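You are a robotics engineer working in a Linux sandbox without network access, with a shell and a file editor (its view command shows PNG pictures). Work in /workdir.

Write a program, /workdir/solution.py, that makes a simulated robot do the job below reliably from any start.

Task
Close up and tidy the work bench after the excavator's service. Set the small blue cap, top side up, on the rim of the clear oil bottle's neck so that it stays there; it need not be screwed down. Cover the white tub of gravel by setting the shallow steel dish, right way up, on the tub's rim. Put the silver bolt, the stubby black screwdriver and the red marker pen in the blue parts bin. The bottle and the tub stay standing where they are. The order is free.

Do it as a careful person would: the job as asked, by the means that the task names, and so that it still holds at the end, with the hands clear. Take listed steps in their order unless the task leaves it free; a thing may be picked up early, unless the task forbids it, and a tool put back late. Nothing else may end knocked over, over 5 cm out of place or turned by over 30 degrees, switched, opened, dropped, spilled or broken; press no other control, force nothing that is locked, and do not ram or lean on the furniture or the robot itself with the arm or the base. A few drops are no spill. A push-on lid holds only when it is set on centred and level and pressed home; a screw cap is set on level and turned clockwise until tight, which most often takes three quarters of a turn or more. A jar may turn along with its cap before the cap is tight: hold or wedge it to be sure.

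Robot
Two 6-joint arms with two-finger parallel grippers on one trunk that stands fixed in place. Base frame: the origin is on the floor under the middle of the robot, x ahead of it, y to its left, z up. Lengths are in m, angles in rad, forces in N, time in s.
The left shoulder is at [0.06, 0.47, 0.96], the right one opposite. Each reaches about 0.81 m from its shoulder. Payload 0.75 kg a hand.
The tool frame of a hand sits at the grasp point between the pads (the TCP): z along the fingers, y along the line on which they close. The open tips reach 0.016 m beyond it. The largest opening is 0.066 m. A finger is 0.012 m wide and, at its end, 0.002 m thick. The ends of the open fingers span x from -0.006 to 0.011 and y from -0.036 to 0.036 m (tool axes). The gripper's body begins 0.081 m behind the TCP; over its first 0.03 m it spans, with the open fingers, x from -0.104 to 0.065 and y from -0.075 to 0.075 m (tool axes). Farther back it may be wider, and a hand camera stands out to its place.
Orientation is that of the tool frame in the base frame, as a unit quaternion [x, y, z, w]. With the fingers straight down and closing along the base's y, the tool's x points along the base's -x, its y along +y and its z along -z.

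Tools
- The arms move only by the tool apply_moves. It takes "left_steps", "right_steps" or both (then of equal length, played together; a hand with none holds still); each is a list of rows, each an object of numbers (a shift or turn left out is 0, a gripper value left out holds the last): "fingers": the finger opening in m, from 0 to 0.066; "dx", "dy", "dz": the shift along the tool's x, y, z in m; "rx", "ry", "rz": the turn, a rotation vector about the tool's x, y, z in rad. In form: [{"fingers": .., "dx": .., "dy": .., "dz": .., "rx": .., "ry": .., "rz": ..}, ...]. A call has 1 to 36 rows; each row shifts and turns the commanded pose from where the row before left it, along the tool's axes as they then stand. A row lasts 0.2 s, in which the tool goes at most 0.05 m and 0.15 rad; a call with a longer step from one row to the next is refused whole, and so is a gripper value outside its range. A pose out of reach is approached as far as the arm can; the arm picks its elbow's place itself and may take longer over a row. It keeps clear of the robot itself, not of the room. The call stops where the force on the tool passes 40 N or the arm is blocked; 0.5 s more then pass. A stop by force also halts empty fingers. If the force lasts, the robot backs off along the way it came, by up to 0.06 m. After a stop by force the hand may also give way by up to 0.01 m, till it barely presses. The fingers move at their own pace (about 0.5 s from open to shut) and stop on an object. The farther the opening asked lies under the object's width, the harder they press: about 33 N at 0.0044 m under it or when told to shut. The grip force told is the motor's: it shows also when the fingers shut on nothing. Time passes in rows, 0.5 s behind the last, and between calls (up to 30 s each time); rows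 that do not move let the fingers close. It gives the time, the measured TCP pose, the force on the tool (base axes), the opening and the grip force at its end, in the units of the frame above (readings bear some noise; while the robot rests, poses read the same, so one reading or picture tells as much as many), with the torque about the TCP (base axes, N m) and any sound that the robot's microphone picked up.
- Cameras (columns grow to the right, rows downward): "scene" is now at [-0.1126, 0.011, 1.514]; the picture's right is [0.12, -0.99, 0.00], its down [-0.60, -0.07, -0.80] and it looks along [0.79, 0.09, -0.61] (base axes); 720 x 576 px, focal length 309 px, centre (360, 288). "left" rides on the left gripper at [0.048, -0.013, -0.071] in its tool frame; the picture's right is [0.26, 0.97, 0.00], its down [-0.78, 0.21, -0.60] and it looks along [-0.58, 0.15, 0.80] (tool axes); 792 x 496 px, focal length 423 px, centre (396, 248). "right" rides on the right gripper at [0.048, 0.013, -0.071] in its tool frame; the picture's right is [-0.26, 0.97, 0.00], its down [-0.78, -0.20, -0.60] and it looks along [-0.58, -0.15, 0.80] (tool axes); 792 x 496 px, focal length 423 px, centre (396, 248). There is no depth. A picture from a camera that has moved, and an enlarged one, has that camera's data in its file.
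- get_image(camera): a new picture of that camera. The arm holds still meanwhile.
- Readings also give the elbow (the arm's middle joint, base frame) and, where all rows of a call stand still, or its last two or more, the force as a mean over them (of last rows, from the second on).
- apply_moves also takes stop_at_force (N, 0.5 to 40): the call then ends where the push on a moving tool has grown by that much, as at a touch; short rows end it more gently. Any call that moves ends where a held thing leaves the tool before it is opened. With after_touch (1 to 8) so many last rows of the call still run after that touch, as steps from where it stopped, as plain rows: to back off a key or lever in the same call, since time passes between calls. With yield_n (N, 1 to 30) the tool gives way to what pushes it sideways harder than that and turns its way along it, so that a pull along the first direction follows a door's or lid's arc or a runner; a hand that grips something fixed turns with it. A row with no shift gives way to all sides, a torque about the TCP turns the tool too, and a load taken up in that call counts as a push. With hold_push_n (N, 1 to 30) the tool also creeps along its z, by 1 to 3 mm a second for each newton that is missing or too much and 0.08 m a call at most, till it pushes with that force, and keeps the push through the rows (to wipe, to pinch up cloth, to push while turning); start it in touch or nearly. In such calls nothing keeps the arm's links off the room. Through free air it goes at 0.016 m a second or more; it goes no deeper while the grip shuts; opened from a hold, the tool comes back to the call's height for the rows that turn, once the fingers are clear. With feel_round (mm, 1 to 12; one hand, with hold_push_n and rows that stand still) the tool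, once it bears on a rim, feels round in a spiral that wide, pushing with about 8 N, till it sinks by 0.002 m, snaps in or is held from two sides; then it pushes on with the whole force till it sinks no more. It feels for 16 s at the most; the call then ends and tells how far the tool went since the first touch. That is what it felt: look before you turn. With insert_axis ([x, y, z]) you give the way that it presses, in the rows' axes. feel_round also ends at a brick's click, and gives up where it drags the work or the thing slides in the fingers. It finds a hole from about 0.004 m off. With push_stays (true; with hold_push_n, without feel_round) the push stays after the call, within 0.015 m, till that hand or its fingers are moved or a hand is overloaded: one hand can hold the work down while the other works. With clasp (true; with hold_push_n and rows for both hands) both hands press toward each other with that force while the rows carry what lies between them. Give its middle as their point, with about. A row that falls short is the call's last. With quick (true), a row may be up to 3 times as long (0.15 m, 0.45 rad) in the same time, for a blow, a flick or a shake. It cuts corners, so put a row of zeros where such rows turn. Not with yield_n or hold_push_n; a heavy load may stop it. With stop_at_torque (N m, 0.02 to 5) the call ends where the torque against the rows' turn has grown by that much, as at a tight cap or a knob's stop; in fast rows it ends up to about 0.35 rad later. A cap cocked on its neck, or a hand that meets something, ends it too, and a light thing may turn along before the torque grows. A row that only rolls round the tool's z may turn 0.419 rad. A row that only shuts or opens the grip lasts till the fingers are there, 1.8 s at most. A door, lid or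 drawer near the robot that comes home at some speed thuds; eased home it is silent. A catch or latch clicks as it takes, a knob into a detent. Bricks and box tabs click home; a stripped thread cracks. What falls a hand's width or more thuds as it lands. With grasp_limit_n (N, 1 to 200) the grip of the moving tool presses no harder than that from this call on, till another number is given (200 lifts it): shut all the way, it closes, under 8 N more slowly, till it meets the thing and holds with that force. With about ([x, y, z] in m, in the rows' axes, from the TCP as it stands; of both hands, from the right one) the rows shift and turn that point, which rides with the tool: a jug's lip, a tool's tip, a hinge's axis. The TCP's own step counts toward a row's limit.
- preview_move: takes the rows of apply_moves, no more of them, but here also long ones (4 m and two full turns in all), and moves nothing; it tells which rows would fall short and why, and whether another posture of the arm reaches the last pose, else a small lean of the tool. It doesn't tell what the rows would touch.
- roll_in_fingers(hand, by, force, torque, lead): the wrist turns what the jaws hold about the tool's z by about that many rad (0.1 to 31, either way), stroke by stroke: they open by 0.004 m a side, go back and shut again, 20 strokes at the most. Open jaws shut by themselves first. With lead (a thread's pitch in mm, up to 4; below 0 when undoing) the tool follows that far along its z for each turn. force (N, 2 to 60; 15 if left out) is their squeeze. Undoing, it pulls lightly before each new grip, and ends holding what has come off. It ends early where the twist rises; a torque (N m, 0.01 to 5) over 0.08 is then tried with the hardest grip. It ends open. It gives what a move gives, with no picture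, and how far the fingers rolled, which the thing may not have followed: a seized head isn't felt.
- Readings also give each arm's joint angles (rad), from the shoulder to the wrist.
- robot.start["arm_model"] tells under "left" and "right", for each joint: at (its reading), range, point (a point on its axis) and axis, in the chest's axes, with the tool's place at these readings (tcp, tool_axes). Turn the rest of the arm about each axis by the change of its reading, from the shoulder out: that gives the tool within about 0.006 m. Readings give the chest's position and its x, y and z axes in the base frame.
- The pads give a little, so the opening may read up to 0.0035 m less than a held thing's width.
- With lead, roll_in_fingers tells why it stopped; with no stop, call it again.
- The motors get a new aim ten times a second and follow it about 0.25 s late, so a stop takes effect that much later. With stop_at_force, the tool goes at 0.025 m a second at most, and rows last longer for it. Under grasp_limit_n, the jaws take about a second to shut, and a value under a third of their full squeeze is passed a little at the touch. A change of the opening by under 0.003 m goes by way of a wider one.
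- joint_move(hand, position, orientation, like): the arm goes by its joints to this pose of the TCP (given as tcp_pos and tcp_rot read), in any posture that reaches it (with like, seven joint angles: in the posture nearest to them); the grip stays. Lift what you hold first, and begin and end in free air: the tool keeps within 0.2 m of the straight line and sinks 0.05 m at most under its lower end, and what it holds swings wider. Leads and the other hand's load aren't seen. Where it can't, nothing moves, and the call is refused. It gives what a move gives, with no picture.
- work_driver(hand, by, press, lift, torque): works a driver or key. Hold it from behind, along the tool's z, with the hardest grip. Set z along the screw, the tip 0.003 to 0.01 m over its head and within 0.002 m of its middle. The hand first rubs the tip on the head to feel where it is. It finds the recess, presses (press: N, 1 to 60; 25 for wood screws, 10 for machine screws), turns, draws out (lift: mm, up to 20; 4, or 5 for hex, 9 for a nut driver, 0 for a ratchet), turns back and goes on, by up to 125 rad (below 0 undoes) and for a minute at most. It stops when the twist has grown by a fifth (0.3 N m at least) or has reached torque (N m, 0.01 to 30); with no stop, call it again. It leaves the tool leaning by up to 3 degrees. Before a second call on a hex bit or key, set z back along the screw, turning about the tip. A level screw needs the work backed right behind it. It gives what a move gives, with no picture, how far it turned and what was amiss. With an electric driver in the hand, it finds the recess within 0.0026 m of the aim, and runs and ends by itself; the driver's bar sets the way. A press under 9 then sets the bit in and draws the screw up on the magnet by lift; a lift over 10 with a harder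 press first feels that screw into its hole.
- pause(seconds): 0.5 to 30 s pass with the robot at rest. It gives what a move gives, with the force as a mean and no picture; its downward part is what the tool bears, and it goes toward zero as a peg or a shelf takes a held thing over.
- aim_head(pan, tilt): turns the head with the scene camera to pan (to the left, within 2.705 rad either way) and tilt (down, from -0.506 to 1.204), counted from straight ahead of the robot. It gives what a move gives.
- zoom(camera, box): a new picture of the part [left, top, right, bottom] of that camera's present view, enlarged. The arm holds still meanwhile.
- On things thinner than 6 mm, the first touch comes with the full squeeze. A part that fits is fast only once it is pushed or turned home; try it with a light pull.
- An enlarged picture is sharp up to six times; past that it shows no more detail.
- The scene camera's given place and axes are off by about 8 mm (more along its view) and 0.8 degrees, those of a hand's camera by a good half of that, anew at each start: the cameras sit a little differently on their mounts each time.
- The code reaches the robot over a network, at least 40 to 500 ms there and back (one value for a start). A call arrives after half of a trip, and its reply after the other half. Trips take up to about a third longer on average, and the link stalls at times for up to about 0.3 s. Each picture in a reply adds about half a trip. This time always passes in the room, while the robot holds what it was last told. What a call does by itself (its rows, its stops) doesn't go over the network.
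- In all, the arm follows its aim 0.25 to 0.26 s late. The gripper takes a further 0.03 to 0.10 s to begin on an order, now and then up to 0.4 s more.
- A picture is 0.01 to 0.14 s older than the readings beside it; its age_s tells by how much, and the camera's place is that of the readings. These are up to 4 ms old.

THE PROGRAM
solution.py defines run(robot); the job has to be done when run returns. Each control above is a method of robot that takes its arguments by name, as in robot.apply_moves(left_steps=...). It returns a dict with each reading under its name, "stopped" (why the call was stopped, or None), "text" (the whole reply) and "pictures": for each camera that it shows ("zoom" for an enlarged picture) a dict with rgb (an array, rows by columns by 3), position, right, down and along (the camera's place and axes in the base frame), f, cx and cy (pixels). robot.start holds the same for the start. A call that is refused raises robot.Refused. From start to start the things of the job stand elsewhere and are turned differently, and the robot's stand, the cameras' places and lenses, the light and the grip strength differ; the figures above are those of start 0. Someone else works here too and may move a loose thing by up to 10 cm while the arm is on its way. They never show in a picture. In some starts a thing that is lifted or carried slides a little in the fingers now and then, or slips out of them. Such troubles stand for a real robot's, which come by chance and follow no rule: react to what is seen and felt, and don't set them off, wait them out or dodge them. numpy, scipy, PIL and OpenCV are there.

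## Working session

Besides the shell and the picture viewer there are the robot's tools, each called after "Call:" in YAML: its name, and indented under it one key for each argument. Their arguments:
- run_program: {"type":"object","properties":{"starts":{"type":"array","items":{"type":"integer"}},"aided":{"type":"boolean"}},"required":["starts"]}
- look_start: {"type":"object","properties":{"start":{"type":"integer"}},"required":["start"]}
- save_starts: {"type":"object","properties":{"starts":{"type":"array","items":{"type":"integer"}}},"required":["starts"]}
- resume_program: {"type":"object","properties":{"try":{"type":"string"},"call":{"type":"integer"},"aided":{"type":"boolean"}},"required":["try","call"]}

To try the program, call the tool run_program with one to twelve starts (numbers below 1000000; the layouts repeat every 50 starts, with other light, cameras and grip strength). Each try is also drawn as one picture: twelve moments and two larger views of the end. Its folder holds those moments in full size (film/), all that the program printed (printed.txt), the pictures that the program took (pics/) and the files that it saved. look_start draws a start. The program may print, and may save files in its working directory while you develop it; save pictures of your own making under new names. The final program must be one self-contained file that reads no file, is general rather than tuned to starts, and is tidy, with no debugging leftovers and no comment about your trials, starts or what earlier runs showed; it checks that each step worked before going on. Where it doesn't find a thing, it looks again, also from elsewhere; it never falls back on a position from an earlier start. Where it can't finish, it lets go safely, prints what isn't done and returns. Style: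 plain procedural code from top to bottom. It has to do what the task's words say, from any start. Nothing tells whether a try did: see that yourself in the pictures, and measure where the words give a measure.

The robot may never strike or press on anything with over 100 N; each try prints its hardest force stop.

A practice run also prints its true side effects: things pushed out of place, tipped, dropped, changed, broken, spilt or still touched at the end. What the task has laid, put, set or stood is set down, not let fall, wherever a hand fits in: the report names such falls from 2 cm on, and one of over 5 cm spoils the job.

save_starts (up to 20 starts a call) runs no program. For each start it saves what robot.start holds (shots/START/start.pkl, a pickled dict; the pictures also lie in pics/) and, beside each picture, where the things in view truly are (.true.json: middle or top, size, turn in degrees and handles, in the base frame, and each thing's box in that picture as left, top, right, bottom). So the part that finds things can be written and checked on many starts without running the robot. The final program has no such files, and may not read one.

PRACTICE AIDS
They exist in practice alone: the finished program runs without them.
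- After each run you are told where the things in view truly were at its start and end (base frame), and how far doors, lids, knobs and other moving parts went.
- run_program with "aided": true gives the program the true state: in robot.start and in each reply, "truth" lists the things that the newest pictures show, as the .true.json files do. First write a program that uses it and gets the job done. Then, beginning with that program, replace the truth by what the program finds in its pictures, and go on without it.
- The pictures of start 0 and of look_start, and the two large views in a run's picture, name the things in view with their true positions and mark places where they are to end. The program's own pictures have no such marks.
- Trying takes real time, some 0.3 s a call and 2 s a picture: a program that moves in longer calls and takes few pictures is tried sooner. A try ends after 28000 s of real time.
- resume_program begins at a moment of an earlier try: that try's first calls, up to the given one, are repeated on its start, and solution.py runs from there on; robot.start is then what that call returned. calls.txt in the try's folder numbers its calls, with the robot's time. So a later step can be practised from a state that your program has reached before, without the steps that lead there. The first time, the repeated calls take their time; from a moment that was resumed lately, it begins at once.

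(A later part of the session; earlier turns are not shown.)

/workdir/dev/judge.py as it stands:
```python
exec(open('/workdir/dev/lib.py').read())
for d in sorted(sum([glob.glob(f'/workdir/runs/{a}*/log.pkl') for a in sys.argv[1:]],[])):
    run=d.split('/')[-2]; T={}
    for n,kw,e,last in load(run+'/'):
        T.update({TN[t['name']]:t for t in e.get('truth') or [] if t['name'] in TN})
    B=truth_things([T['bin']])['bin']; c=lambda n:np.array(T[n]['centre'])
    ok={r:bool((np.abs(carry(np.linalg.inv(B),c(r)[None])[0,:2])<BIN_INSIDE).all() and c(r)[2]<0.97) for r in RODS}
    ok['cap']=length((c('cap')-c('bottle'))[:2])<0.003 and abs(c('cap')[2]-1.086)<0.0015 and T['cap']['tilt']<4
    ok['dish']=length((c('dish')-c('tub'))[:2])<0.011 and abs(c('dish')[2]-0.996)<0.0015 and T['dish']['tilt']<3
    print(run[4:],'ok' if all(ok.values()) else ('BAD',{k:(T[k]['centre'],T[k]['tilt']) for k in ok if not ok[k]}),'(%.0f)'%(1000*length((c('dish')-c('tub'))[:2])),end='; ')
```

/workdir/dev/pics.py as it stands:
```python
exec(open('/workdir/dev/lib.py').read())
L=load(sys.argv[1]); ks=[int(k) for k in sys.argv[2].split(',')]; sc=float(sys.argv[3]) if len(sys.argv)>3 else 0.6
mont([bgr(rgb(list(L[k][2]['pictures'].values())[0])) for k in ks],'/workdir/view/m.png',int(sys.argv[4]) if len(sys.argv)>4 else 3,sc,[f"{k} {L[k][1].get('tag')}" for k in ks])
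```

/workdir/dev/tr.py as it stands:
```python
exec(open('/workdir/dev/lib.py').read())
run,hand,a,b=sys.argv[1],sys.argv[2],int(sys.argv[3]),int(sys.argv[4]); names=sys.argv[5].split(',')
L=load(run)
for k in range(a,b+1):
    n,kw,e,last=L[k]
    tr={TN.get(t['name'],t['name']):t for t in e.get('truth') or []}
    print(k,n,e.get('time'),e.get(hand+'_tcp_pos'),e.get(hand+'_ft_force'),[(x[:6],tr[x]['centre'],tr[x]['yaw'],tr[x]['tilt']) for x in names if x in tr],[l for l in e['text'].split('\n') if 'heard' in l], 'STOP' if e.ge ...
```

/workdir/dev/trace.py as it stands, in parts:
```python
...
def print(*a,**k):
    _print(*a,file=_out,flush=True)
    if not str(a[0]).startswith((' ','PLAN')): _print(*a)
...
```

Call:
run_program:
  starts: [194,212,215,229,230,232,235,239,245,250,255]
  aided: true

```text
start 194: the program ran to its end; ended at 438 s after 307 calls; force stops 0; side effects: none; picture: runs/041_start194/film.png
truly, at the start (base frame, m): lid middle [0.54, -0.3, 0.908], turned -90.0 degrees; bottle of hydraulic oil middle [0.407, -0.187, 0.994], turned -23.0 degrees; steel parts dish middle [0.62, 0.16, 0.921], turned -90.0 degrees; tub of model gravel middle [0.459, 0.027, 0.943], turned -101.0 degrees; marker pen middle [0.518, 0.539, 0.909], turned -27.0 degrees; parts bin middle [0.548, 0.404, 0.962], turned -88.0 degrees; stubby screwdriver middle [0.504, 0.22, 0.916], turned 91.0 degrees; bolt middle [0.417, 0.141, 0.909], turned -17.0 degrees
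truly, at the end (base frame, m): lid middle [0.408, -0.187, 1.086], turned -69.0 degrees; bottle of hydraulic oil middle [0.408, -0.187, 0.994], turned -23.0 degrees; steel parts dish middle [0.462, 0.028, 0.996], turned -97.0 degrees; tub of model gravel middle [0.459, 0.027, 0.943], turned -101.0 degrees; marker pen middle [0.523, 0.397, 0.912], turned 65.0 degrees; parts bin middle [0.548, 0.404, 0.962], turned -88.0 degrees; stubby screwdriver middle [0.575, 0.417, 0.92], turned 107.0 degrees; bolt middle [0.498, 0.433, 0.911], turned 121.0 degrees
truly, parts that move: left bench drawer slides from 0 (shut) to 340 (open) mm: 0 at the start, 0 to 0 on the way, 0 at the end; kitchen scale tare button slides from 0 (shut) to 2 (open) mm: -0 at the start, -0 to -0 on the way, -0 at the end; charger start key slides from 0 (shut) to 2 (open) mm: -0 at the start, -0 to -0 on the way, -0 at the end; oil flow dial turns from -120 (shut) to 120 (open) degrees: 0 at the start, 0 to 0 on the way, 0 at the end; transmitter power switch slides from -12 (shut) to 0 (open) mm: -0 at the start, -0 to -0 on the way, -0 at the end; right stick turns from 0 (shut) to 25 (open) degrees: 0 at the start, 0 to 0 on the way, 0 at the end; right stick sideways turns from 0 (shut) to 25 (open) degrees: -0 at the start, -0 to -0 on the way, -0 at the end; right bench drawer slides from 0 (shut) to 340 (open) mm: 0 at the start, 0 to 0 on the way, 0 at the end
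Starting over: the bolt is not where it was.
All done.

start 212: the program ran to its end; ended at 565 s after 360 calls; force stops 0; side effects: marker pen was let fall 3 cm into its place; picture: runs/041_start212/film.png
truly, at the start (base frame, m): lid middle [0.49, -0.45, 0.908], turned -90.0 degrees; bottle of hydraulic oil middle [0.422, -0.384, 0.994], turned 9.0 degrees; steel parts dish middle [0.57, 0.01, 0.921], turned -90.0 degrees; tub of model gravel middle [0.441, -0.163, 0.943], turned -58.0 degrees; marker pen middle [0.392, 0.414, 0.909], turned 55.0 degrees; parts bin middle [0.511, 0.234, 0.962], turned -99.0 degrees; stubby screwdriver middle [0.344, 0.089, 0.916], turned -169.0 degrees; bolt middle [0.403, -0.042, 0.909], turned 172.0 degrees; kitchen scale tare button middle [0.584, 0.405, 0.919], slid to -0.0 (shut 0.0, open 0.002); right bench drawer middle [0.468, -0.32, 0.789], slid to 0.0 (shut 0.0, open 0.34); kitchen scale middle [0.67, 0.46, 0.909], turned -90.0 degrees
truly, at the end (base frame, m): lid middle [0.423, -0.384, 1.086], turned -158.0 degrees; bottle of hydraulic oil middle [0.423, -0.384, 0.994], turned 9.0 degrees; steel parts dish middle [0.441, -0.164, 0.996], turned -97.0 degrees; tub of model gravel middle [0.441, -0.163, 0.943], turned -58.0 degrees; marker pen middle [0.55, 0.169, 0.912], turned 150.0 degrees; parts bin middle [0.518, 0.205, 0.962], turned -95.0 degrees; stubby screwdriver middle [0.535, 0.201, 0.927], turned -106.0 degrees; bolt middle [0.457, 0.231, 0.913], turned -74.0 degrees; kitchen scale tare button middle [0.584, 0.405, 0.919], slid to -0.0 (shut 0.0, open 0.002)
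truly, parts that move: kitchen scale tare button slides from 0 (shut) to 2 (open) mm: -0 at the start, -0 to -0 on the way, -0 at the end; right bench drawer slides from 0 (shut) to 340 (open) mm: 0 at the start, 0 to 0 on the way, 0 at the end; left bench drawer slides from 0 (shut) to 340 (open) mm: 0 at the start, 0 to 0 on the way, 0 at the end; charger start key slides from 0 (shut) to 2 (open) mm: -0 at the start, -0 to -0 on the way, -0 at the end; oil flow dial turns from -120 (shut) to 120 (open) degrees: 0 at the start, 0 to 0 on the way, 0 at the end; transmitter power switch slides from -12 (shut) to 0 (open) mm: -0 at the start, -0 to -0 on the way, -0 at the end; right stick turns from 0 (shut) to 25 (open) degrees: 0 at the start, 0 to 0 on the way, 0 at the end; right stick sideways turns from 0 (shut) to 25 (open) degrees: -0 at the start, -0 to -0 on the way, -0 at the end
Starting over: the marker is not where it was.
Trying again: the bin has moved.
All done.

start 215: the program ran to its end; ended at 517 s after 338 calls; force stops 0; side effects: none; picture: runs/041_start215/film.png
truly, at the start (base frame, m): lid middle [0.59, -0.45, 0.908], turned -90.0 degrees; bottle of hydraulic oil middle [0.456, -0.356, 0.994], turned -79.0 degrees; steel parts dish middle [0.675, -0.1, 0.921], turned -175.0 degrees; tub of model gravel middle [0.478, -0.145, 0.943], turned -25.0 degrees; marker pen middle [0.547, 0.461, 0.909], turned -117.0 degrees; parts bin middle [0.541, 0.222, 0.962], turned 179.0 degrees; stubby screwdriver middle [0.465, 0.052, 0.916], turned -1.0 degrees; bolt middle [0.475, -0.038, 0.909], turned 8.0 degrees
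truly, at the end (base frame, m): lid middle [0.456, -0.356, 1.086], turned -77.0 degrees; bottle of hydraulic oil middle [0.456, -0.356, 0.994], turned -79.0 degrees; steel parts dish middle [0.479, -0.146, 0.996], turned 179.0 degrees; tub of model gravel middle [0.478, -0.145, 0.943], turned -25.0 degrees; parts bin middle [0.541, 0.222, 0.962], turned 179.0 degrees
truly, parts that move: kitchen scale tare button slides from 0 (shut) to 2 (open) mm: -0 at the start, -0 to -0 on the way, -0 at the end; left bench drawer slides from 0 (shut) to 340 (open) mm: 0 at the start, 0 to 0 on the way, 0 at the end; charger start key slides from 0 (shut) to 2 (open) mm: -0 at the start, -0 to -0 on the way, -0 at the end; right bench drawer slides from 0 (shut) to 340 (open) mm: 0 at the start, 0 to 0 on the way, 0 at the end; oil flow dial turns from -120 (shut) to 120 (open) degrees: 0 at the start, 0 to 0 on the way, 0 at the end; right stick turns from 0 (shut) to 25 (open) degrees: 0 at the start, 0 to 0 on the way, 0 at the end; right stick sideways turns from 0 (shut) to 25 (open) degrees: -0 at the start, -0 to -0 on the way, -0 at the end; right track lever turns from 0 (shut) to 25 (open) degrees: 0 at the start, 0 to 0 on the way, 0 at the end
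All done.

start 229: the program ran to its end; ended at 520 s after 356 calls; force stops 0; side effects: none; picture: runs/041_start229/film.png
truly, at the start (base frame, m): lid middle [0.54, -0.4, 0.908], turned -90.0 degrees; bottle of hydraulic oil middle [0.447, -0.356, 0.994], turned 113.0 degrees; steel parts dish middle [0.62, 0.06, 0.921], turned -90.0 degrees; tub of model gravel middle [0.594, -0.213, 0.943], turned 115.0 degrees; marker pen middle [0.456, 0.46, 0.909], turned -67.0 degrees; parts bin middle [0.604, 0.263, 0.962], turned -100.0 degrees; stubby screwdriver middle [0.385, 0.152, 0.916], turned 178.0 degrees; bolt middle [0.412, 0.014, 0.909], turned 59.0 degrees; kitchen scale tare button middle [0.634, 0.455, 0.919], slid to -0.0 (shut 0.0, open 0.002)
truly, at the end (base frame, m): lid middle [0.448, -0.356, 1.086], turned -164.0 degrees; bottle of hydraulic oil middle [0.448, -0.356, 0.994], turned 113.0 degrees; steel parts dish middle [0.593, -0.215, 0.996], turned -144.0 degrees; tub of model gravel middle [0.594, -0.213, 0.943], turned 115.0 degrees; marker pen middle [0.654, 0.254, 0.913], turned -61.0 degrees; parts bin middle [0.604, 0.263, 0.962], turned -100.0 degrees; stubby screwdriver middle [0.573, 0.271, 0.92], turned 104.0 degrees; kitchen scale tare button middle [0.634, 0.455, 0.919], slid to -0.0 (shut 0.0, open 0.002)
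truly, parts that move: kitchen scale tare button slides from 0 (shut) to 2 (open) mm: -0 at the start, -0 to -0 on the way, -0 at the end; left bench drawer slides from 0 (shut) to 340 (open) mm: 0 at the start, 0 to 0 on the way, 0 at the end; charger start key slides from 0 (shut) to 2 (open) mm: -0 at the start, -0 to -0 on the way, -0 at the end; right bench drawer slides from 0 (shut) to 340 (open) mm: 0 at the start, 0 to 0 on the way, 0 at the end; oil flow dial turns from -120 (shut) to 120 (open) degrees: 0 at the start, 0 to 0 on the way, 0 at the end; degreaser spray trigger turns from 0 (shut) to 20 (open) degrees: -0 at the start, -0 to -0 on the way, -0 at the end; right stick turns from 0 (shut) to 25 (open) degrees: 0 at the start, 0 to 0 on the way, 0 at the end; right stick sideways turns from 0 (shut) to 25 (open) degrees: -0 at the start, -0 to -0 on the way, -0 at the end
All done.

start 230: the program ran to its end; ended at 487 s after 337 calls; force stops 0; side effects: none; picture: runs/041_start230/film.png
truly, at the start (base frame, m): lid middle [0.54, -0.35, 0.908], turned -90.0 degrees; bottle of hydraulic oil middle [0.45, -0.316, 0.994], turned 3.0 degrees; steel parts dish middle [0.618, 0.119, 0.921], turned 169.0 degrees; tub of model gravel middle [0.554, -0.156, 0.943], turned -153.0 degrees; marker pen middle [0.461, 0.521, 0.909], turned 175.0 degrees; parts bin middle [0.587, 0.328, 0.962], turned 90.0 degrees; stubby screwdriver middle [0.446, 0.177, 0.916], turned -179.0 degrees; bolt middle [0.416, 0.102, 0.909], turned -52.0 degrees; kitchen scale tare button middle [0.634, 0.505, 0.919], slid to -0.0 (shut 0.0, open 0.002); left bench drawer middle [0.518, 0.365, 0.789], slid to 0.0 (shut 0.0, open 0.34)
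truly, at the end (base frame, m): lid middle [0.45, -0.316, 1.086], turned -165.0 degrees; bottle of hydraulic oil middle [0.45, -0.316, 0.994], turned 3.0 degrees; steel parts dish middle [0.553, -0.157, 0.996], turned 154.0 degrees; tub of model gravel middle [0.554, -0.156, 0.943], turned -153.0 degrees; parts bin middle [0.587, 0.328, 0.962], turned 90.0 degrees; stubby screwdriver middle [0.623, 0.331, 0.925], turned -108.0 degrees; kitchen scale tare button middle [0.634, 0.505, 0.919], slid to -0.0 (shut 0.0, open 0.002)
truly, parts that move: kitchen scale tare button slides from 0 (shut) to 2 (open) mm: -0 at the start, -0 to -0 on the way, -0 at the end; left bench drawer slides from 0 (shut) to 340 (open) mm: 0 at the start, 0 to 0 on the way, 0 at the end; charger start key slides from 0 (shut) to 2 (open) mm: -0 at the start, -0 to -0 on the way, -0 at the end; oil flow dial turns from -120 (shut) to 120 (open) degrees: 0 at the start, 0 to 0 on the way, 0 at the end; right bench drawer slides from 0 (shut) to 340 (open) mm: 0 at the start, 0 to 0 on the way, 0 at the end; transmitter power switch slides from -12 (shut) to 0 (open) mm: -0 at the start, -0 to -0 on the way, -0 at the end; right stick turns from 0 (shut) to 25 (open) degrees: 0 at the start, 0 to 0 on the way, 0 at the end; degreaser spray trigger turns from 0 (shut) to 20 (open) degrees: -0 at the start, -0 to -0 on the way, -0 at the end
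All done.

start 232: the program ran to its end; ended at 597 s after 356 calls; force stops 0; side effects: none; picture: runs/041_start232/film.png
truly, at the start (base frame, m): lid middle [0.59, -0.4, 0.908], turned -90.0 degrees; bottle of hydraulic oil middle [0.489, -0.346, 0.994], turned 156.0 degrees; steel parts dish middle [0.68, 0.07, 0.921], turned 76.0 degrees; tub of model gravel middle [0.542, -0.146, 0.943], turned -1.0 degrees; marker pen middle [0.52, 0.47, 0.909], turned -16.0 degrees; parts bin middle [0.521, 0.301, 0.962], turned 69.0 degrees; stubby screwdriver middle [0.426, 0.097, 0.916], turned -101.0 degrees; bolt middle [0.482, -0.013, 0.909], turned 43.0 degrees
truly, at the end (base frame, m): lid middle [0.491, -0.348, 1.086], turned -171.0 degrees; bottle of hydraulic oil middle [0.491, -0.348, 0.994], turned 157.0 degrees; steel parts dish middle [0.543, -0.15, 0.996], turned 52.0 degrees; tub of model gravel middle [0.542, -0.146, 0.943], turned -1.0 degrees; marker pen middle [0.541, 0.296, 0.913], turned -77.0 degrees; parts bin middle [0.521, 0.301, 0.962], turned 69.0 degrees; stubby screwdriver middle [0.48, 0.31, 0.92], turned -111.0 degrees
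truly, parts that move: kitchen scale tare button slides from 0 (shut) to 2 (open) mm: -0 at the start, -0 to -0 on the way, -0 at the end; left bench drawer slides from 0 (shut) to 340 (open) mm: 0 at the start, 0 to 0 on the way, 0 at the end; charger start key slides from 0 (shut) to 2 (open) mm: -0 at the start, -0 to -0 on the way, -0 at the end; right bench drawer slides from 0 (shut) to 340 (open) mm: 0 at the start, 0 to 0 on the way, 0 at the end; right stick sideways turns from 0 (shut) to 25 (open) degrees: -0 at the start, -0 to -0 on the way, -0 at the end; left stick sideways turns from 0 (shut) to 25 (open) degrees: -0 at the start, -0 to -0 on the way, -0 at the end; oil flow dial turns from -120 (shut) to 120 (open) degrees: 0 at the start, 0 to 0 on the way, 0 at the end; transmitter power switch slides from -12 (shut) to 0 (open) mm: -0 at the start, -0 to -0 on the way, -0 at the end
All done.

start 235: the program ran to its end; ended at 506 s after 309 calls; force stops 0; side effects: none; picture: runs/041_start235/film.png
truly, at the start (base frame, m): lid middle [0.49, -0.45, 0.908], turned -90.0 degrees; bottle of hydraulic oil middle [0.56, -0.308, 0.994], turned 166.0 degrees; steel parts dish middle [0.57, 0.01, 0.921], turned -90.0 degrees; tub of model gravel middle [0.535, -0.163, 0.943], turned -160.0 degrees; marker pen middle [0.51, 0.412, 0.909], turned 105.0 degrees; parts bin middle [0.425, 0.254, 0.962], turned 91.0 degrees; stubby screwdriver middle [0.424, 0.047, 0.916], turned 119.0 degrees; bolt middle [0.338, -0.07, 0.909], turned -30.0 degrees; kitchen scale tare button middle [0.584, 0.405, 0.919], slid to -0.0 (shut 0.0, open 0.002); right bench drawer middle [0.468, -0.32, 0.789], slid to 0.0 (shut 0.0, open 0.34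); kitchen scale middle [0.67, 0.46, 0.909], turned -90.0 degrees
truly, at the end (base frame, m): lid middle [0.561, -0.306, 1.086], turned -75.0 degrees; bottle of hydraulic oil middle [0.561, -0.306, 0.994], turned 166.0 degrees; steel parts dish middle [0.533, -0.167, 0.996], turned -88.0 degrees; tub of model gravel middle [0.535, -0.163, 0.943], turned -160.0 degrees; marker pen middle [0.452, 0.254, 0.913], turned 121.0 degrees; parts bin middle [0.425, 0.254, 0.962], turned 91.0 degrees; stubby screwdriver middle [0.41, 0.251, 0.92], turned 88.0 degrees; bolt middle [0.495, 0.283, 0.913], turned 64.0 degrees; kitchen scale tare button middle [0.584, 0.405, 0.919], slid to -0.0 (shut 0.0, open 0.002)
truly, parts that move: kitchen scale tare button slides from 0 (shut) to 2 (open) mm: -0 at the start, -0 to -0 on the way, -0 at the end; right bench drawer slides from 0 (shut) to 340 (open) mm: 0 at the start, 0 to 0 on the way, 0 at the end; left bench drawer slides from 0 (shut) to 340 (open) mm: 0 at the start, 0 to 0 on the way, 0 at the end; charger start key slides from 0 (shut) to 2 (open) mm: -0 at the start, -0 to -0 on the way, -0 at the end; oil flow dial turns from -120 (shut) to 120 (open) degrees: 0 at the start, 0 to 0 on the way, 0 at the end; transmitter power switch slides from -12 (shut) to 0 (open) mm: -0 at the start, -0 to -0 on the way, -0 at the end; right stick sideways turns from 0 (shut) to 25 (open) degrees: -0 at the start, -0 to -0 on the way, -0 at the end; left stick sideways turns from 0 (shut) to 25 (open) degrees: -0 at the start, -0 to -0 on the way, -0 at the end
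All done.

start 239: the program ran to its end; ended at 414 s after 298 calls; force stops 0; side effects: none; picture: runs/041_start239/film.png
truly, at the start (base frame, m): lid middle [0.54, -0.4, 0.908], turned -90.0 degrees; bottle of hydraulic oil middle [0.441, -0.349, 0.994], turned -110.0 degrees; steel parts dish middle [0.62, 0.06, 0.921], turned -90.0 degrees; tub of model gravel middle [0.444, -0.093, 0.943], turned -161.0 degrees; marker pen middle [0.503, 0.444, 0.909], turned -47.0 degrees; parts bin middle [0.467, 0.277, 0.962], turned 81.0 degrees; stubby screwdriver middle [0.404, 0.104, 0.916], turned -172.0 degrees; bolt middle [0.505, 0.034, 0.909], turned 117.0 degrees; kitchen scale tare button middle [0.634, 0.455, 0.919], slid to -0.0 (shut 0.0, open 0.002)
truly, at the end (base frame, m): lid middle [0.442, -0.349, 1.086], turned -163.0 degrees; bottle of hydraulic oil middle [0.442, -0.349, 0.994], turned -110.0 degrees; steel parts dish middle [0.441, -0.089, 0.996], turned -142.0 degrees; tub of model gravel middle [0.444, -0.093, 0.943], turned -160.0 degrees; marker pen middle [0.49, 0.278, 0.913], turned 108.0 degrees; parts bin middle [0.467, 0.277, 0.962], turned 81.0 degrees; stubby screwdriver middle [0.441, 0.286, 0.92], turned 86.0 degrees; bolt middle [0.541, 0.298, 0.913], turned -125.0 degrees; kitchen scale tare button middle [0.634, 0.455, 0.919], slid to -0.0 (shut 0.0, open 0.002)
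truly, parts that move: kitchen scale tare button slides from 0 (shut) to 2 (open) mm: -0 at the start, -0 to -0 on the way, -0 at the end; left bench drawer slides from 0 (shut) to 340 (open) mm: 0 at the start, 0 to 0 on the way, 0 at the end; charger start key slides from 0 (shut) to 2 (open) mm: -0 at the start, -0 to -0 on the way, -0 at the end; right bench drawer slides from 0 (shut) to 340 (open) mm: 0 at the start, 0 to 0 on the way, 0 at the end; oil flow dial turns from -120 (shut) to 120 (open) degrees: 0 at the start, 0 to 0 on the way, 0 at the end; right stick sideways turns from 0 (shut) to 25 (open) degrees: -0 at the start, -0 to -0 on the way, -0 at the end; left stick sideways turns from 0 (shut) to 25 (open) degrees: -0 at the start, -0 to -0 on the way, -0 at the end; transmitter power switch slides from -12 (shut) to 0 (open) mm: -0 at the start, -0 to -0 on the way, -0 at the end
All done.

start 245: the program ran to its end; ended at 438 s after 307 calls; force stops 0; side effects: none; picture: runs/041_start245/film.png
truly, at the start (base frame, m): lid middle [0.44, -0.3, 0.908], turned -90.0 degrees; bottle of hydraulic oil middle [0.323, -0.221, 0.994], turned 137.0 degrees; steel parts dish middle [0.509, 0.161, 0.921], turned -100.0 degrees; tub of model gravel middle [0.362, -0.078, 0.943], turned -67.0 degrees; marker pen middle [0.304, 0.482, 0.909], turned 166.0 degrees; parts bin middle [0.522, 0.391, 0.962], turned 69.0 degrees; stubby screwdriver middle [0.296, 0.175, 0.916], turned 2.0 degrees; bolt middle [0.31, 0.081, 0.909], turned -91.0 degrees; kitchen scale tare button middle [0.534, 0.555, 0.919], slid to -0.0 (shut 0.0, open 0.002); left bench drawer middle [0.418, 0.415, 0.789], slid to 0.0 (shut 0.0, open 0.34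); kitchen scale middle [0.62, 0.61, 0.909], turned -90.0 degrees
truly, at the end (base frame, m): lid middle [0.324, -0.221, 1.086], turned -114.0 degrees; bottle of hydraulic oil middle [0.324, -0.221, 0.994], turned 137.0 degrees; steel parts dish middle [0.363, -0.078, 0.996], turned -177.0 degrees; tub of model gravel middle [0.362, -0.078, 0.943], turned -67.0 degrees; parts bin middle [0.522, 0.391, 0.962], turned 69.0 degrees; stubby screwdriver middle [0.577, 0.372, 0.92], turned -111.0 degrees; kitchen scale tare button middle [0.534, 0.555, 0.919], slid to -0.0 (shut 0.0, open 0.002); left bench drawer middle [0.418, 0.415, 0.789], slid to 0.0 (shut 0.0, open 0.34)
truly, parts that move: kitchen scale tare button slides from 0 (shut) to 2 (open) mm: -0 at the start, -0 to -0 on the way, -0 at the end; left bench drawer slides from 0 (shut) to 340 (open) mm: 0 at the start, 0 to 0 on the way, 0 at the end; charger start key slides from 0 (shut) to 2 (open) mm: -0 at the start, -0 to -0 on the way, -0 at the end; oil flow dial turns from -120 (shut) to 120 (open) degrees: 0 at the start, 0 to 0 on the way, 0 at the end; transmitter power switch slides from -12 (shut) to 0 (open) mm: -0 at the start, -0 to -0 on the way, -0 at the end; right stick turns from 0 (shut) to 25 (open) degrees: 0 at the start, 0 to 0 on the way, 0 at the end; right stick sideways turns from 0 (shut) to 25 (open) degrees: -0 at the start, -0 to -0 on the way, -0 at the end; right track lever turns from 0 (shut) to 25 (open) degrees: 0 at the start, 0 to 0 on the way, 0 at the end
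Starting over: the screwdriver is not where it was.
All done.

start 250: the program ran to its end; ended at 440 s after 320 calls; force stops 0; side effects: none; picture: runs/041_start250/film.png
truly, at the start (base frame, m): lid middle [0.54, -0.4, 0.908], turned -90.0 degrees; bottle of hydraulic oil middle [0.448, -0.296, 0.994], turned 173.0 degrees; steel parts dish middle [0.652, 0.054, 0.921], turned -89.0 degrees; tub of model gravel middle [0.409, -0.094, 0.943], turned -33.0 degrees; marker pen middle [0.444, 0.399, 0.909], turned 176.0 degrees; parts bin middle [0.457, 0.252, 0.962], turned 91.0 degrees; stubby screwdriver middle [0.472, 0.115, 0.916], turned -47.0 degrees; bolt middle [0.413, 0.034, 0.909], turned 6.0 degrees; kitchen scale tare button middle [0.634, 0.455, 0.919], slid to -0.0 (shut 0.0, open 0.002)
truly, at the end (base frame, m): lid middle [0.451, -0.296, 1.086], turned -120.0 degrees; bottle of hydraulic oil middle [0.451, -0.296, 0.994], turned 173.0 degrees; steel parts dish middle [0.408, -0.089, 0.996], turned -99.0 degrees; tub of model gravel middle [0.409, -0.094, 0.943], turned -33.0 degrees; marker pen middle [0.439, 0.253, 0.913], turned -60.0 degrees; parts bin middle [0.457, 0.252, 0.962], turned 91.0 degrees; stubby screwdriver middle [0.497, 0.238, 0.92], turned -70.0 degrees
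truly, parts that move: kitchen scale tare button slides from 0 (shut) to 2 (open) mm: -0 at the start, -0 to -0 on the way, -0 at the end; left bench drawer slides from 0 (shut) to 340 (open) mm: 0 at the start, 0 to 0 on the way, 0 at the end; charger start key slides from 0 (shut) to 2 (open) mm: -0 at the start, -0 to -0 on the way, -0 at the end; right bench drawer slides from 0 (shut) to 340 (open) mm: 0 at the start, 0 to 0 on the way, 0 at the end; oil flow dial turns from -120 (shut) to 120 (open) degrees: 0 at the start, 0 to 0 on the way, 0 at the end; right stick turns from 0 (shut) to 25 (open) degrees: 0 at the start, 0 to 0 on the way, 0 at the end; right stick sideways turns from 0 (shut) to 25 (open) degrees: -0 at the start, -0 to -0 on the way, -0 at the end; left stick sideways turns from 0 (shut) to 25 (open) degrees: -0 at the start, -0 to -0 on the way, -0 at the end
All done.

start 255: the program ran to its end; ended at 435 s after 304 calls; force stops 0; side effects: none; picture: runs/041_start255/film.png
truly, at the start (base frame, m): lid middle [0.54, -0.45, 0.908], turned -90.0 degrees; bottle of hydraulic oil middle [0.42, -0.379, 0.994], turned 154.0 degrees; steel parts dish middle [0.62, 0.01, 0.921], turned -90.0 degrees; tub of model gravel middle [0.58, -0.171, 0.943], turned -50.0 degrees; marker pen middle [0.416, 0.358, 0.909], turned -174.0 degrees; parts bin middle [0.576, 0.228, 0.962], turned -87.0 degrees; stubby screwdriver middle [0.474, 0.091, 0.916], turned -165.0 degrees; bolt middle [0.467, -0.014, 0.909], turned -100.0 degrees; kitchen scale tare button middle [0.634, 0.405, 0.919], slid to -0.0 (shut 0.0, open 0.002)
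truly, at the end (base frame, m): lid middle [0.424, -0.382, 1.086], turned -147.0 degrees; bottle of hydraulic oil middle [0.424, -0.382, 0.994], turned 154.0 degrees; steel parts dish middle [0.575, -0.172, 0.996], turned -94.0 degrees; tub of model gravel middle [0.58, -0.171, 0.943], turned -49.0 degrees; marker pen middle [0.596, 0.229, 0.913], turned -123.0 degrees; parts bin middle [0.576, 0.228, 0.962], turned -87.0 degrees; stubby screwdriver middle [0.541, 0.224, 0.92], turned -91.0 degrees; bolt middle [0.642, 0.201, 0.913], turned -63.0 degrees
truly, parts that move: kitchen scale tare button slides from 0 (shut) to 2 (open) mm: -0 at the start, -0 to -0 on the way, -0 at the end; left bench drawer slides from 0 (shut) to 340 (open) mm: 0 at the start, 0 to 0 on the way, 0 at the end; charger start key slides from 0 (shut) to 2 (open) mm: -0 at the start, -0 to -0 on the way, -0 at the end; right bench drawer slides from 0 (shut) to 340 (open) mm: 0 at the start, 0 to 0 on the way, 0 at the end; oil flow dial turns from -120 (shut) to 120 (open) degrees: 0 at the start, 0 to 0 on the way, 0 at the end; transmitter power switch slides from -12 (shut) to 0 (open) mm: -0 at the start, -0 to -0 on the way, -0 at the end; right stick turns from 0 (shut) to 25 (open) degrees: 0 at the start, 0 to 0 on the way, 0 at the end; right stick sideways turns from 0 (shut) to 25 (open) degrees: -0 at the start, -0 to -0 on the way, -0 at the end
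All done.
```

```bash
cd /workdir && rm -rf /tmp/parts_v14 && cp -r parts /tmp/parts_v14; python3 dev/judge.py 041 | cut -c1-170; grep -H "find \(cap\|marker\) 1 right\|RAKE" runs/041_*/trace.txt | cut -c6-170; grep -n "marker\|ROOM\|Trying\|Starting\|SLIDE\|placing" runs/041_start212/trace.txt | cut -c1-190 | tail -32
```

```text
start194 ok (3); start212 ok (1); start215 ok (1); start229 ok (2); start230 ok (1); start232 ok (4); start235 ok (4); start239 ok (5); start245 ok (1); start250 ok (5); 
041_start212/trace.txt:   266 find cap 1 right NOT FOUND T[cap 0.490 -0.450 0.908 yaw -90 tilt 0 @265] 0.06/0.14/1.0 | 0.09/0.22/0.9 | 0.19/0.45/1.0
041_start212/trace.txt:   269 find cap 1 right err [ 2.9 -4.3  0. ] yaw 0 tilt 0/0 0.79/1.00/1.0* | 0.79/1.00/1.0* | 0.79/1.00/1.0*
041_start215/trace.txt:   240 find cap 1 right NOT FOUND T[cap 0.590 -0.450 0.908 yaw -90 tilt 0 @240] 0.23/0.39/0.9 | 0.27/0.84/1.0 | 0.27/0.84/1.0
041_start215/trace.txt:   250 find cap 1 right err [-0.2  0.7  0. ] yaw 0 tilt 0/0 0.80/1.00/1.0* | 0.21/0.54/1.0 | 0.24/0.67/0.9
041_start229/trace.txt:   294 find cap 1 right err [-5.7 -4.7  0. ] yaw 0 tilt 0/0 0.82/1.00/1.0* | 0.81/1.00/1.0* | 0.08/0.12/1.0
041_start230/trace.txt:   286 find cap 1 right err [-6.7 -3.1  0. ] yaw 0 tilt 0/0 0.80/1.00/1.0* | 0.06/0.13/1.0 | 0.22/1.00/1.0
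041_start232/trace.txt:   284 find cap 1 right NOT FOUND T[cap 0.590 -0.400 0.908 yaw -90 tilt 0 @284] 0.24/0.51/1.0 | 0.25/1.00/1.0 | 0.23/1.00/0.9
041_start232/trace.txt:   289 find cap 1 right err [1.5 1.6 0. ] yaw 0 tilt 0/0 0.81/1.00/1.0* | 0.26/0.47/1.0 | 0.07/0.16/1.0
041_start239/trace.txt:   243 find cap 1 right NOT FOUND T[cap 0.540 -0.400 0.908 yaw -90 tilt 0 @242] 0.20/0.21/1.0 | 0.06/0.16/1.0 | 0.22/0.38/1.0
041_start239/trace.txt:   248 find cap 1 right err [-0.7 -1.8  0. ] yaw 0 tilt 0/0 0.80/1.00/1.0* | 0.20/1.00/1.0 | 0.19/1.00/1.0
041_start245/trace.txt:   249 find cap 1 right NOT FOUND T[cap 0.440 -0.300 0.908 yaw -90 tilt 0 @249] 0.18/0.23/1.0 | 0.10/0.24/1.0 | 0.19/0.51/1.0
041_start245/trace.txt:   253 find cap 1 right err [ 0.2 -2.   0. ] yaw 0 tilt 0/0 0.81/1.00/1.0* | 0.80/1.00/1.0* | 0.25/1.00/1.0
041_start250/trace.txt:   246 find cap 1 right NOT FOUND T[cap 0.540 -0.400 0.908 yaw -90 tilt 0 @246] 0.35/0.33/1.0 | 0.31/0.43/1.0 | 0.08/0.17/1.0
041_start250/trace.txt:   251 find cap 1 right err [1.7 1.9 0. ] yaw 0 tilt 0/0 0.81/0.65/1.0* | 0.04/0.15/1.0 | 0.23/1.00/1.0
041_start255/trace.txt:   237 find cap 1 right err [-2.7 -2.3  0. ] yaw 0 tilt 0/0 0.81/1.00/1.0* | 0.08/0.20/1.0 | 0.22/0.92/1.0
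5:    42 find marker 1 None err [ 8.4 -2.4  0. ] yaw -0 tilt 0/0 0.83/1.00/0.9* | 0.66/1.00/0.9 | 0.59/1.00/1.0
11:PLAN 42 marker left bin 4.3 [ 0.44 -0.29 -0.09  0.14  0.02 -0.01  0.   -2.14 -0.   -0.05  0.    0.  ] T[marker 0.392 0.414 0.909 yaw 55 tilt 0 @42]
12:    46 expect marker left sc 0.08 sh 0.59 GONE err [-38.9   9.6  -1. ] yaw 14 tilt 0/90
13:Starting over: the marker is not where it was.
14:    47 let go T[marker 0.436 0.393 0.910 yaw 48 tilt 90 @47] T[bin 0.511 0.234 0.962 yaw -99 tilt 0 @47]
15:    56 find marker 1 None err [10.7 -5.5 -1. ] yaw -1 tilt 0/90 0.85/1.00/0.9* | 0.59/1.00/0.9 | 0.55/1.00/1.0
19:PLAN 56 marker left bin 3.9 [ 0.15 -0.4   0.15 -0.15  0.02  0.01  0.    2.19 -0.2  -0.21  0.    0.  ] T[marker 0.436 0.393 0.910 yaw 48 tilt 90 @56]
20:    59 expect marker left sc 0.90 sh 0.65 there err [11.1 -4.6 -1. ] yaw -1 tilt 0/90
22:    64 lower left -0.7 T[marker 0.436 0.393 0.910 yaw 48 tilt 90 @64] 
24:    66 expect marker left sc 0.89 sh 0.60 there err [10.9 -4.8 -1. ] yaw -1 tilt 0/90
25:    69 lower left -0.2 T[marker 0.436 0.393 0.910 yaw 48 tilt 90 @69] 
26:    71 held marker err [10.4 -4.7 -1.2] yaw 0 tilt 0/92 gap 0.0169
27:    71 placing [ 0.012  0.002  2.196 -0.189 -0.212  0.002] fall 16
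28:    74 held marker err [-12.7  48.    7. ] yaw 179 tilt 24/119 gap 0.0166
30:Trying again: the bin has moved.
33:    87 survey [] missing ['cap', 'marker'] cpu 42 MB 518 t 156.6
34:    87 held marker err [-41.5  -1.2  23.6] yaw 179 tilt 8/114 gap 0.0166
35:    87 placing [ 0.019  0.004  2.204 -0.212 -0.217  0.002] fall 16
36:    89 held marker err [-15.4  46.4   6.6] yaw -178 tilt 25/122 gap 0.0166
41:    98 lower left -3.5 T[marker 0.531 0.168 0.975 yaw 132 tilt 123 @98] T[bin 0.518 0.205 0.962 yaw -95 tilt 0 @98]
43:   101 lower left -0.7 T[marker 0.531 0.169 0.969 yaw 133 tilt 124 @101] T[bin 0.518 0.205 0.962 yaw -95 tilt 0 @101]
44:   103 let go T[marker 0.551 0.169 0.912 yaw 150 tilt 36 @103] T[bin 0.518 0.205 0.962 yaw -95 tilt 0 @103]
46:   107 find marker 1 left err [ 9.3 -7.2  1. ] yaw -1 tilt 0/36 0.85/1.00/0.0* | 0.76/1.00/0.0* | 0.65/0.99/0.0*
49:   116 survey ['marker'] missing ['cap'] cpu 48 MB 524 t 200.2
58:   132 placing [-0.013  0.003  1.35   0.114 -0.346  0.006] fall 9
69:   156 find marker 1 left err [10.  -7.4  1. ] yaw -1 tilt 0/32 0.76/1.00/0.1* | 0.76/1.00/0.1* | 0.73/1.00/0.1*
73:   165 survey ['marker', 'screwdriver'] missing ['cap'] cpu 59 MB 532 t 272.8
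82:   181 placing [ 0.065 -0.021  1.947 -0.137 -0.237  0.002] fall 10
93:   203 find marker 1 left err [ 9.8 -6.9  1. ] yaw -1 tilt 0/33 0.76/1.00/0.1* | 0.76/1.00/0.1* | 0.74/1.00/0.1*
98:   213 survey ['marker', 'screwdriver', 'bolt'] missing ['cap'] cpu 72 MB 540 t 351.5
119:   261 survey ['marker', 'screwdriver', 'bolt', 'dish'] missing ['cap'] cpu 81 MB 540 t 421.8
166:   360 survey ['marker', 'screwdriver', 'bolt', 'dish', 'cap'] missing [] cpu 95 MB 540 t 561.0
```

```bash
cd /workdir && python3 dev/tr.py 041_start212/ left 69 78 marker,bin | cut -c1-220; python3 dev/tr.py 041_start212/ left 87 104 marker,bin | cut -c1-220; sed -n 1,9p runs/041_start212/trace.txt | cut -c1-120; python3 dev/pics.py 041_start212/ 66,75,90 0.6
```

```text
69 apply_moves 134.7 [0.4522, 0.4116, 0.9183] [-5.7, 0.5, 0.9] [('marker', [0.436, 0.393, 0.91], 48.0, 90), ('bin', [0.511, 0.234, 0.962], -99.0, 0)] [] 
70 apply_moves 136.3 [0.4521, 0.4116, 0.9181] [-0.6, 0.7, 2.6] [('marker', [0.436, 0.392, 0.91], 47.0, 92), ('bin', [0.511, 0.234, 0.962], -99.0, 0)] [] 
71 apply_moves 138.2 [0.4527, 0.4121, 0.9605] [0.4, -0.4, -7.3] [('marker', [0.437, 0.393, 0.953], 47.0, 92), ('bin', [0.511, 0.234, 0.962], -99.0, 0)] [] 
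72 apply_moves 142.8 [0.3931, 0.4165, 1.1603] [6.0, -1.5, 0.5] [('marker', [0.421, 0.421, 1.131], -163.0, 127), ('bin', [0.511, 0.234, 0.962], -99.0, 0)] [] 
73 apply_moves 147.0 [0.4896, 0.2318, 1.1279] [-17.5, 9.4, -12.0] [('marker', [0.502, 0.201, 1.097], 120.0, 105), ('bin', [0.511, 0.234, 0.962], -99.0, 0)] [] 
74 apply_moves 148.6 [0.5033, 0.2267, 1.0787] [1.6, -1.0, 8.7] [('marker', [0.516, 0.187, 1.058], 114.0, 119), ('bin', [0.518, 0.205, 0.962], -95.0, 0)] [] 
75 zoom None None None [('marker', [0.516, 0.187, 1.058], 114.0, 119), ('bin', [0.518, 0.205, 0.962], -95.0, 0)] [] 
76 apply_moves 150.8 [0.4966, 0.2297, 1.1041] [10.1, -4.2, 0.9] [('marker', [0.51, 0.19, 1.086], 114.0, 118), ('bin', [0.518, 0.205, 0.962], -95.0, 0)] [] 
77 apply_moves 152.3 [0.483, 0.2359, 1.1455] [5.5, -1.5, -4.1] [('marker', [0.498, 0.195, 1.13], 116.0, 115), ('bin', [0.518, 0.205, 0.962], -95.0, 0)] [] 
78 apply_moves 155.4 [0.287, 0.4749, 1.1852] [10.2, 0.0, 7.4] [('marker', [0.317, 0.473, 1.151], -180.0, 114), ('bin', [0.518, 0.205, 0.962], -95.0, 0)] [] 
87 zoom None None None [('marker', [0.315, 0.472, 1.155], -179.0, 114), ('bin', [0.518, 0.205, 0.962], -95.0, 0)] [] 
88 apply_moves 167.8 [0.4941, 0.203, 1.1263] [-7.2, 5.2, -3.2] [('marker', [0.509, 0.163, 1.11], 117.0, 120), ('bin', [0.518, 0.205, 0.962], -95.0, 0)] [] 
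89 apply_moves 169.4 [0.5089, 0.1945, 1.0714] [2.2, -0.4, 7.0] [('marker', [0.522, 0.155, 1.051], 115.0, 122), ('bin', [0.518, 0.205, 0.962], -95.0, 0)] [] 
90 zoom None None None [('marker', [0.522, 0.155, 1.051], 115.0, 122), ('bin', [0.518, 0.205, 0.962], -95.0, 0)] [] 
91 apply_moves 171.2 [0.5071, 0.1956, 1.0677] [19.2, -12.3, 7.7] [('marker', [0.52, 0.156, 1.047], 115.0, 122), ('bin', [0.518, 0.205, 0.962], -95.0, 0)] [] 
92 apply_moves 173.4 [0.515, 0.1921, 0.9845] [2.7, -2.8, 7.0] [('marker', [0.531, 0.16, 1.007], 125.0, 125), ('bin', [0.518, 0.205, 0.962], -95.0, 0)] [] 
93 zoom None None None [('marker', [0.531, 0.16, 1.007], 125.0, 125), ('bin', [0.518, 0.205, 0.962], -95.0, 0)] [] 
94 apply_moves 175.4 [0.5163, 0.193, 0.959] [-18.3, 8.8, -2.4] [('marker', [0.531, 0.166, 0.987], 130.0, 123), ('bin', [0.518, 0.205, 0.962], -95.0, 0)] [] 
95 apply_moves 176.8 [0.5163, 0.1931, 0.9543] [-24.2, 13.3, -5.4] [('marker', [0.531, 0.168, 0.983], 131.0, 123), ('bin', [0.518, 0.205, 0.962], -95.0, 0)] [] 
96 apply_moves 178.0 [0.5166, 0.1931, 0.954] [-4.5, 2.2, 2.9] [('marker', [0.531, 0.168, 0.983], 131.0, 123), ('bin', [0.518, 0.205, 0.962], -95.0, 0)] [] 
97 apply_moves 179.2 [0.5169, 0.1931, 0.9509] [5.1, -3.1, 5.5] [('marker', [0.532, 0.168, 0.98], 132.0, 122), ('bin', [0.518, 0.205, 0.962], -95.0, 0)] [] 
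98 apply_moves 180.4 [0.5163, 0.1934, 0.9463] [-23.7, 12.9, -5.8] [('marker', [0.531, 0.168, 0.975], 132.0, 123), ('bin', [0.518, 0.205, 0.962], -95.0, 0)] [] 
99 apply_moves 181.7 [0.5168, 0.1931, 0.9456] [2.5, -0.7, 5.0] [('marker', [0.532, 0.168, 0.974], 132.0, 123), ('bin', [0.518, 0.205, 0.962], -95.0, 0)] [] 
100 apply_moves 182.9 [0.5175, 0.193, 0.9444] [4.2, -1.6, 5.2] [('marker', [0.533, 0.168, 0.973], 132.0, 123), ('bin', [0.518, 0.205, 0.962], -95.0, 0)] [] 
101 apply_moves 184.1 [0.5163, 0.1938, 0.9402] [-20.7, 10.8, -3.3] [('marker', [0.531, 0.169, 0.969], 133.0, 124), ('bin', [0.518, 0.205, 0.962], -95.0, 0)] [] 
102 apply_moves 185.7 [0.5166, 0.1937, 0.9399] [-4.4, 2.4, 1.9] [('marker', [0.551, 0.169, 0.912], 150.0, 36), ('bin', [0.518, 0.205, 0.962], -95.0, 0)] [] 
103 apply_moves 187.5 [0.516, 0.193, 0.9828] [23.1, -11.6, 3.5] [('marker', [0.551, 0.169, 0.912], 150.0, 36), ('bin', [0.518, 0.205, 0.962], -95.0, 0)] [] 
104 apply_moves 189.7 [0.5125, 0.1946, 1.0201] [2.1, -2.4, -6.2] [('marker', [0.551, 0.169, 0.912], 150.0, 36), ('bin', [0.518, 0.205, 0.962], -95.0, 0)] [] 
    42 find bin 1 None err [11.4 -3.2  0.5] yaw -0 tilt 0/0 0.84/1.00/0.8* | 0.79/1.00/0.8* | 0.75/1.00/0.7*
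    42 find tub 1 None err [ 6.2 -4.  -0.5] yaw 0 tilt 0/0 0.76/1.00/1.0* | 0.34/1.00/0.6 | 0.33/1.00/0.3
    42 find bottle 1 None err [ 4.3 -4.6  0. ] yaw 0 tilt 0/0 0.76/1.00/0.9* | 0.75/1.00/0.9* | 0.33/1.00/0.2
    42 find dish 1 None err [ 7.4 -4.4  0. ] yaw 0 tilt 0/0 0.69/1.00/0.5* | 0.34/1.00/0.2 | 0.32/1.00/0.9
    42 find marker 1 None err [ 8.4 -2.4  0. ] yaw -0 tilt 0/0 0.83/1.00/0.9* | 0.66/1.00/0.9 | 0.59/1.00/1.0
    42 find screwdriver 1 None err [ 5.7 -2.5 -0.9] yaw -1 tilt 5/0 0.85/1.00/0.9* | 0.44/1.00/1.0 | 0.42/1.00/0.5
    42 find bolt 1 None err [ 5.1 -3.6 -2.5] yaw 1 tilt 0/0 0.69/1.00/1.0* | 0.54/1.00/1.0 | 0.50/1.00/1.0
    42 find cap 1 None NOT FOUND T[cap 0.490 -0.450 0.908 yaw -90 tilt 0 @42] 0.31/1.00/0.1 | 0.26/1.00/0.1 | 0.26/1.00/
    42 find cap 0  NOT FOUND T[cap 0.490 -0.450 0.908 yaw -90 tilt 0 @42] 
```

View /workdir/view/m.png

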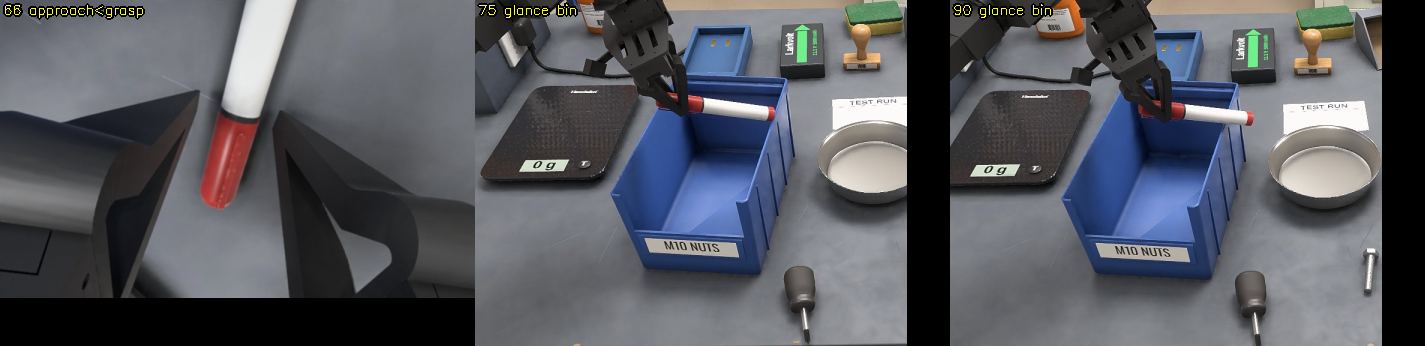

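```bash
cd /workdir && cat > dev/swivel.py <<'E'
import glob,re,numpy as np
n={};rows=[]
for f in sorted(glob.glob('/workdir/runs/*/trace.txt')):
    run=f.split('/')[-2]
    if run[:3]<'026': continue
    first=None; cur=None
    for l in open(f):
        if l.startswith('PLAN'): first=None; cur=None
        m=re.match(r' *(\d+) held (\w+) err \[(.*?)\] yaw (\S+)',l)
        if m:
            e=np.array(m[3].split(),float)
            if first is None: first=e
            elif cur is None:
                n[m[2]]=n.get(m[2],0)+1; cur=[]
                if np.linalg.norm(e-first)>6 or abs(float(m[4]))>15: cur=[run,m[1],m[2],(e-first).round(0),m[4]]; rows.append(cur)
        m=re.match(r' *(\d+) (lower left \S+|let go) T\[\w+ (\S+ \S+ \S+)',l)
        if m and cur: 
            if m[2]!='let go' and len(cur)>5: cur.pop()
            cur.append(m[2]+' z '+m[3].split()[2])
print(n)
for r in rows: print(*r)
E
python3 dev/swivel.py; cat dev/loadtest.py | head -30
```

```text
{'marker': 125, 'bolt': 134, 'screwdriver': 129}
028_start121 201 bolt [-7.  1. -2.] 3 lower left -0.7 z 0.920 let go z 0.913
028_start124 114 screwdriver [-2. -6.  0.] 2 lower left -0.1 z 0.929 let go z 0.920
029_start128 110 screwdriver [-1.  7.  0.] -2 lower left -0.9 z 0.929 let go z 0.926
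029_start131 185 bolt [ 7. -3.  2.] 4 lower left 0.3 z 0.916 let go z 0.911
029_start132 110 screwdriver [ 4.  5. -2.] -2 lower left -0.5 z 0.932 let go z 0.920
029_start133 190 bolt [ 2.  6. -1.] 1 lower left 3.0 z 0.930 let go z 0.912
029_start134 74 marker [-6.  6. 13.] -3 lower left -0.3 z 0.919 let go z 0.913
030_start152 986 screwdriver [-6. -1. -1.] 3 lower left 1.4 z 0.917 let go z 0.916
031_start160 149 bolt [-4.  7. -0.] 2 lower left -0.1 z 0.915 let go z 0.913
031_start169 76 marker [-7.  4.  2.] -1 lower left 0.5 z 0.922 let go z 0.913
031_start200 111 screwdriver [-2.  8. -0.] -3 lower left 2.0 z 0.928 let go z 0.920
031_start252 195 marker [-7. -1.  1.] -3 lower left -1.7 z 0.940 let go z 0.914
033_start165 118 screwdriver [6. 3. 2.] 4 lower left -0.4 z 0.921 let go z 0.920
033_start173 136 screwdriver [4. 5. 2.] -1 lower left -1.4 z 0.929 let go z 0.920
034_start175 114 screwdriver [1. 6. 1.] -1 lower left 0.1 z 0.929 let go z 0.920
034_start178 109 screwdriver [-1.  8.  1.] -3 lower left 1.7 z 0.926 let go z 0.926
034_start183 61 marker [-6.  0.  0.] -4 lower left 0.4 z 0.916 let go z 0.913
034_start183 107 screwdriver [ 1.  7. -1.] -0 lower left -0.7 z 0.929 let go z 0.920
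034_start185 61 marker [ 0.  6. -1.] -0 lower left -2.2 z 0.922 let go z 0.913
034_start187 115 screwdriver [ 0. -5.  6.] 1 lower left -1.4 z 0.935 let go z 0.926
038_start140 108 screwdriver [9. 2. 2.] 1 lower left -2.1 z 0.931 let go z 0.920
038_start146 109 screwdriver [-0.  7.  2.] -3 lower left 3.3 z 0.934 let go z 0.926
040_start190 110 screwdriver [ 6. -1.  1.] -0 lower left 0.3 z 0.931 let go z 0.920
040_start199 62 marker [-3.  3.  4.] 1 lower left 1.2 z 0.913 let go z 0.913
041_start212 74 marker [-23.  53.   8.] 179 lower left -0.7 z 0.969 let go z 0.912
041_start212 184 bolt [6. 1. 5.] 1 lower left 0.4 z 0.920 let go z 0.913
041_start230 115 screwdriver [ 3. -5.  4.] 4 lower left -2.0 z 0.933 let go z 0.925
041_start239 62 marker [ 2. -7.  2.] -0 lower left -1.3 z 0.922 let go z 0.913
041_start255 109 screwdriver [ 5. -2.  3.] 3 lower left -0.1 z 0.929 let go z 0.920
exec(open('/workdir/dev/lib.py').read())
import time
items=pickle.load(open('/tmp/loadset.pkl','rb'))
def view_of(it):
    im=cv2.imdecode(it['jpg'],1); seen=np.unpackbits(it['seen'])[:im.shape[0]*im.shape[1]].reshape(im.shape[:2])>0
    return SimpleNamespace(hand=it['hand'],camera=it['camera'],tone=tones(blur(im,0.6)),seen=seen,bench=None),im
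if __name__=='__main__':
    E=[]; t0=time.time(); _fp=fit_pose; last=[None]
    def fit_pose(*a): last[0]=_fp(*a); return last[0]
    for i,it in enumerate(items):
        view,im=view_of(it); S=SimpleNamespace(calibration=it['calibration']); plan=SimpleNamespace(name='dish',hand=it['hand'],hold=it['hold'])
        if it['tag'].endswith('pick_up') or i==0 or items[i-1]['run']!=it['run']: pass
        else: plan.hold=prev
        pose,seen=see_load(S,view,plan); prev=plan.hold
        e=(carry(pose,np.array([[0,0,.021]]))[0]-it['centre'])*1000; E.append(np.r_[length(e[:2]),abs(e[2]),seen])
        if length(e)>7 or not seen or len(sys.argv)>1: print(i,it['run'],it['k'],it['hand'][0],'side %d pitch %5.2f'%(it['nums'][1]>0,it['nums'][2]),int(seen),'sc %.2f sh %.2f'%(last[0].score,last[0].share),e.round(0),'tilt %.0f/%d'%(np.degrees(np.arccos(pose[2,2])),it['tilt']))
    E=np.array(E); print(len(E),'median',np.median(E,0).round(1),'90%',np.percentile(E,90,axis=0).round(1),'seen',E[:,2].sum(),'s each %.2f'%((time.time()-t0)/len(E)))
```

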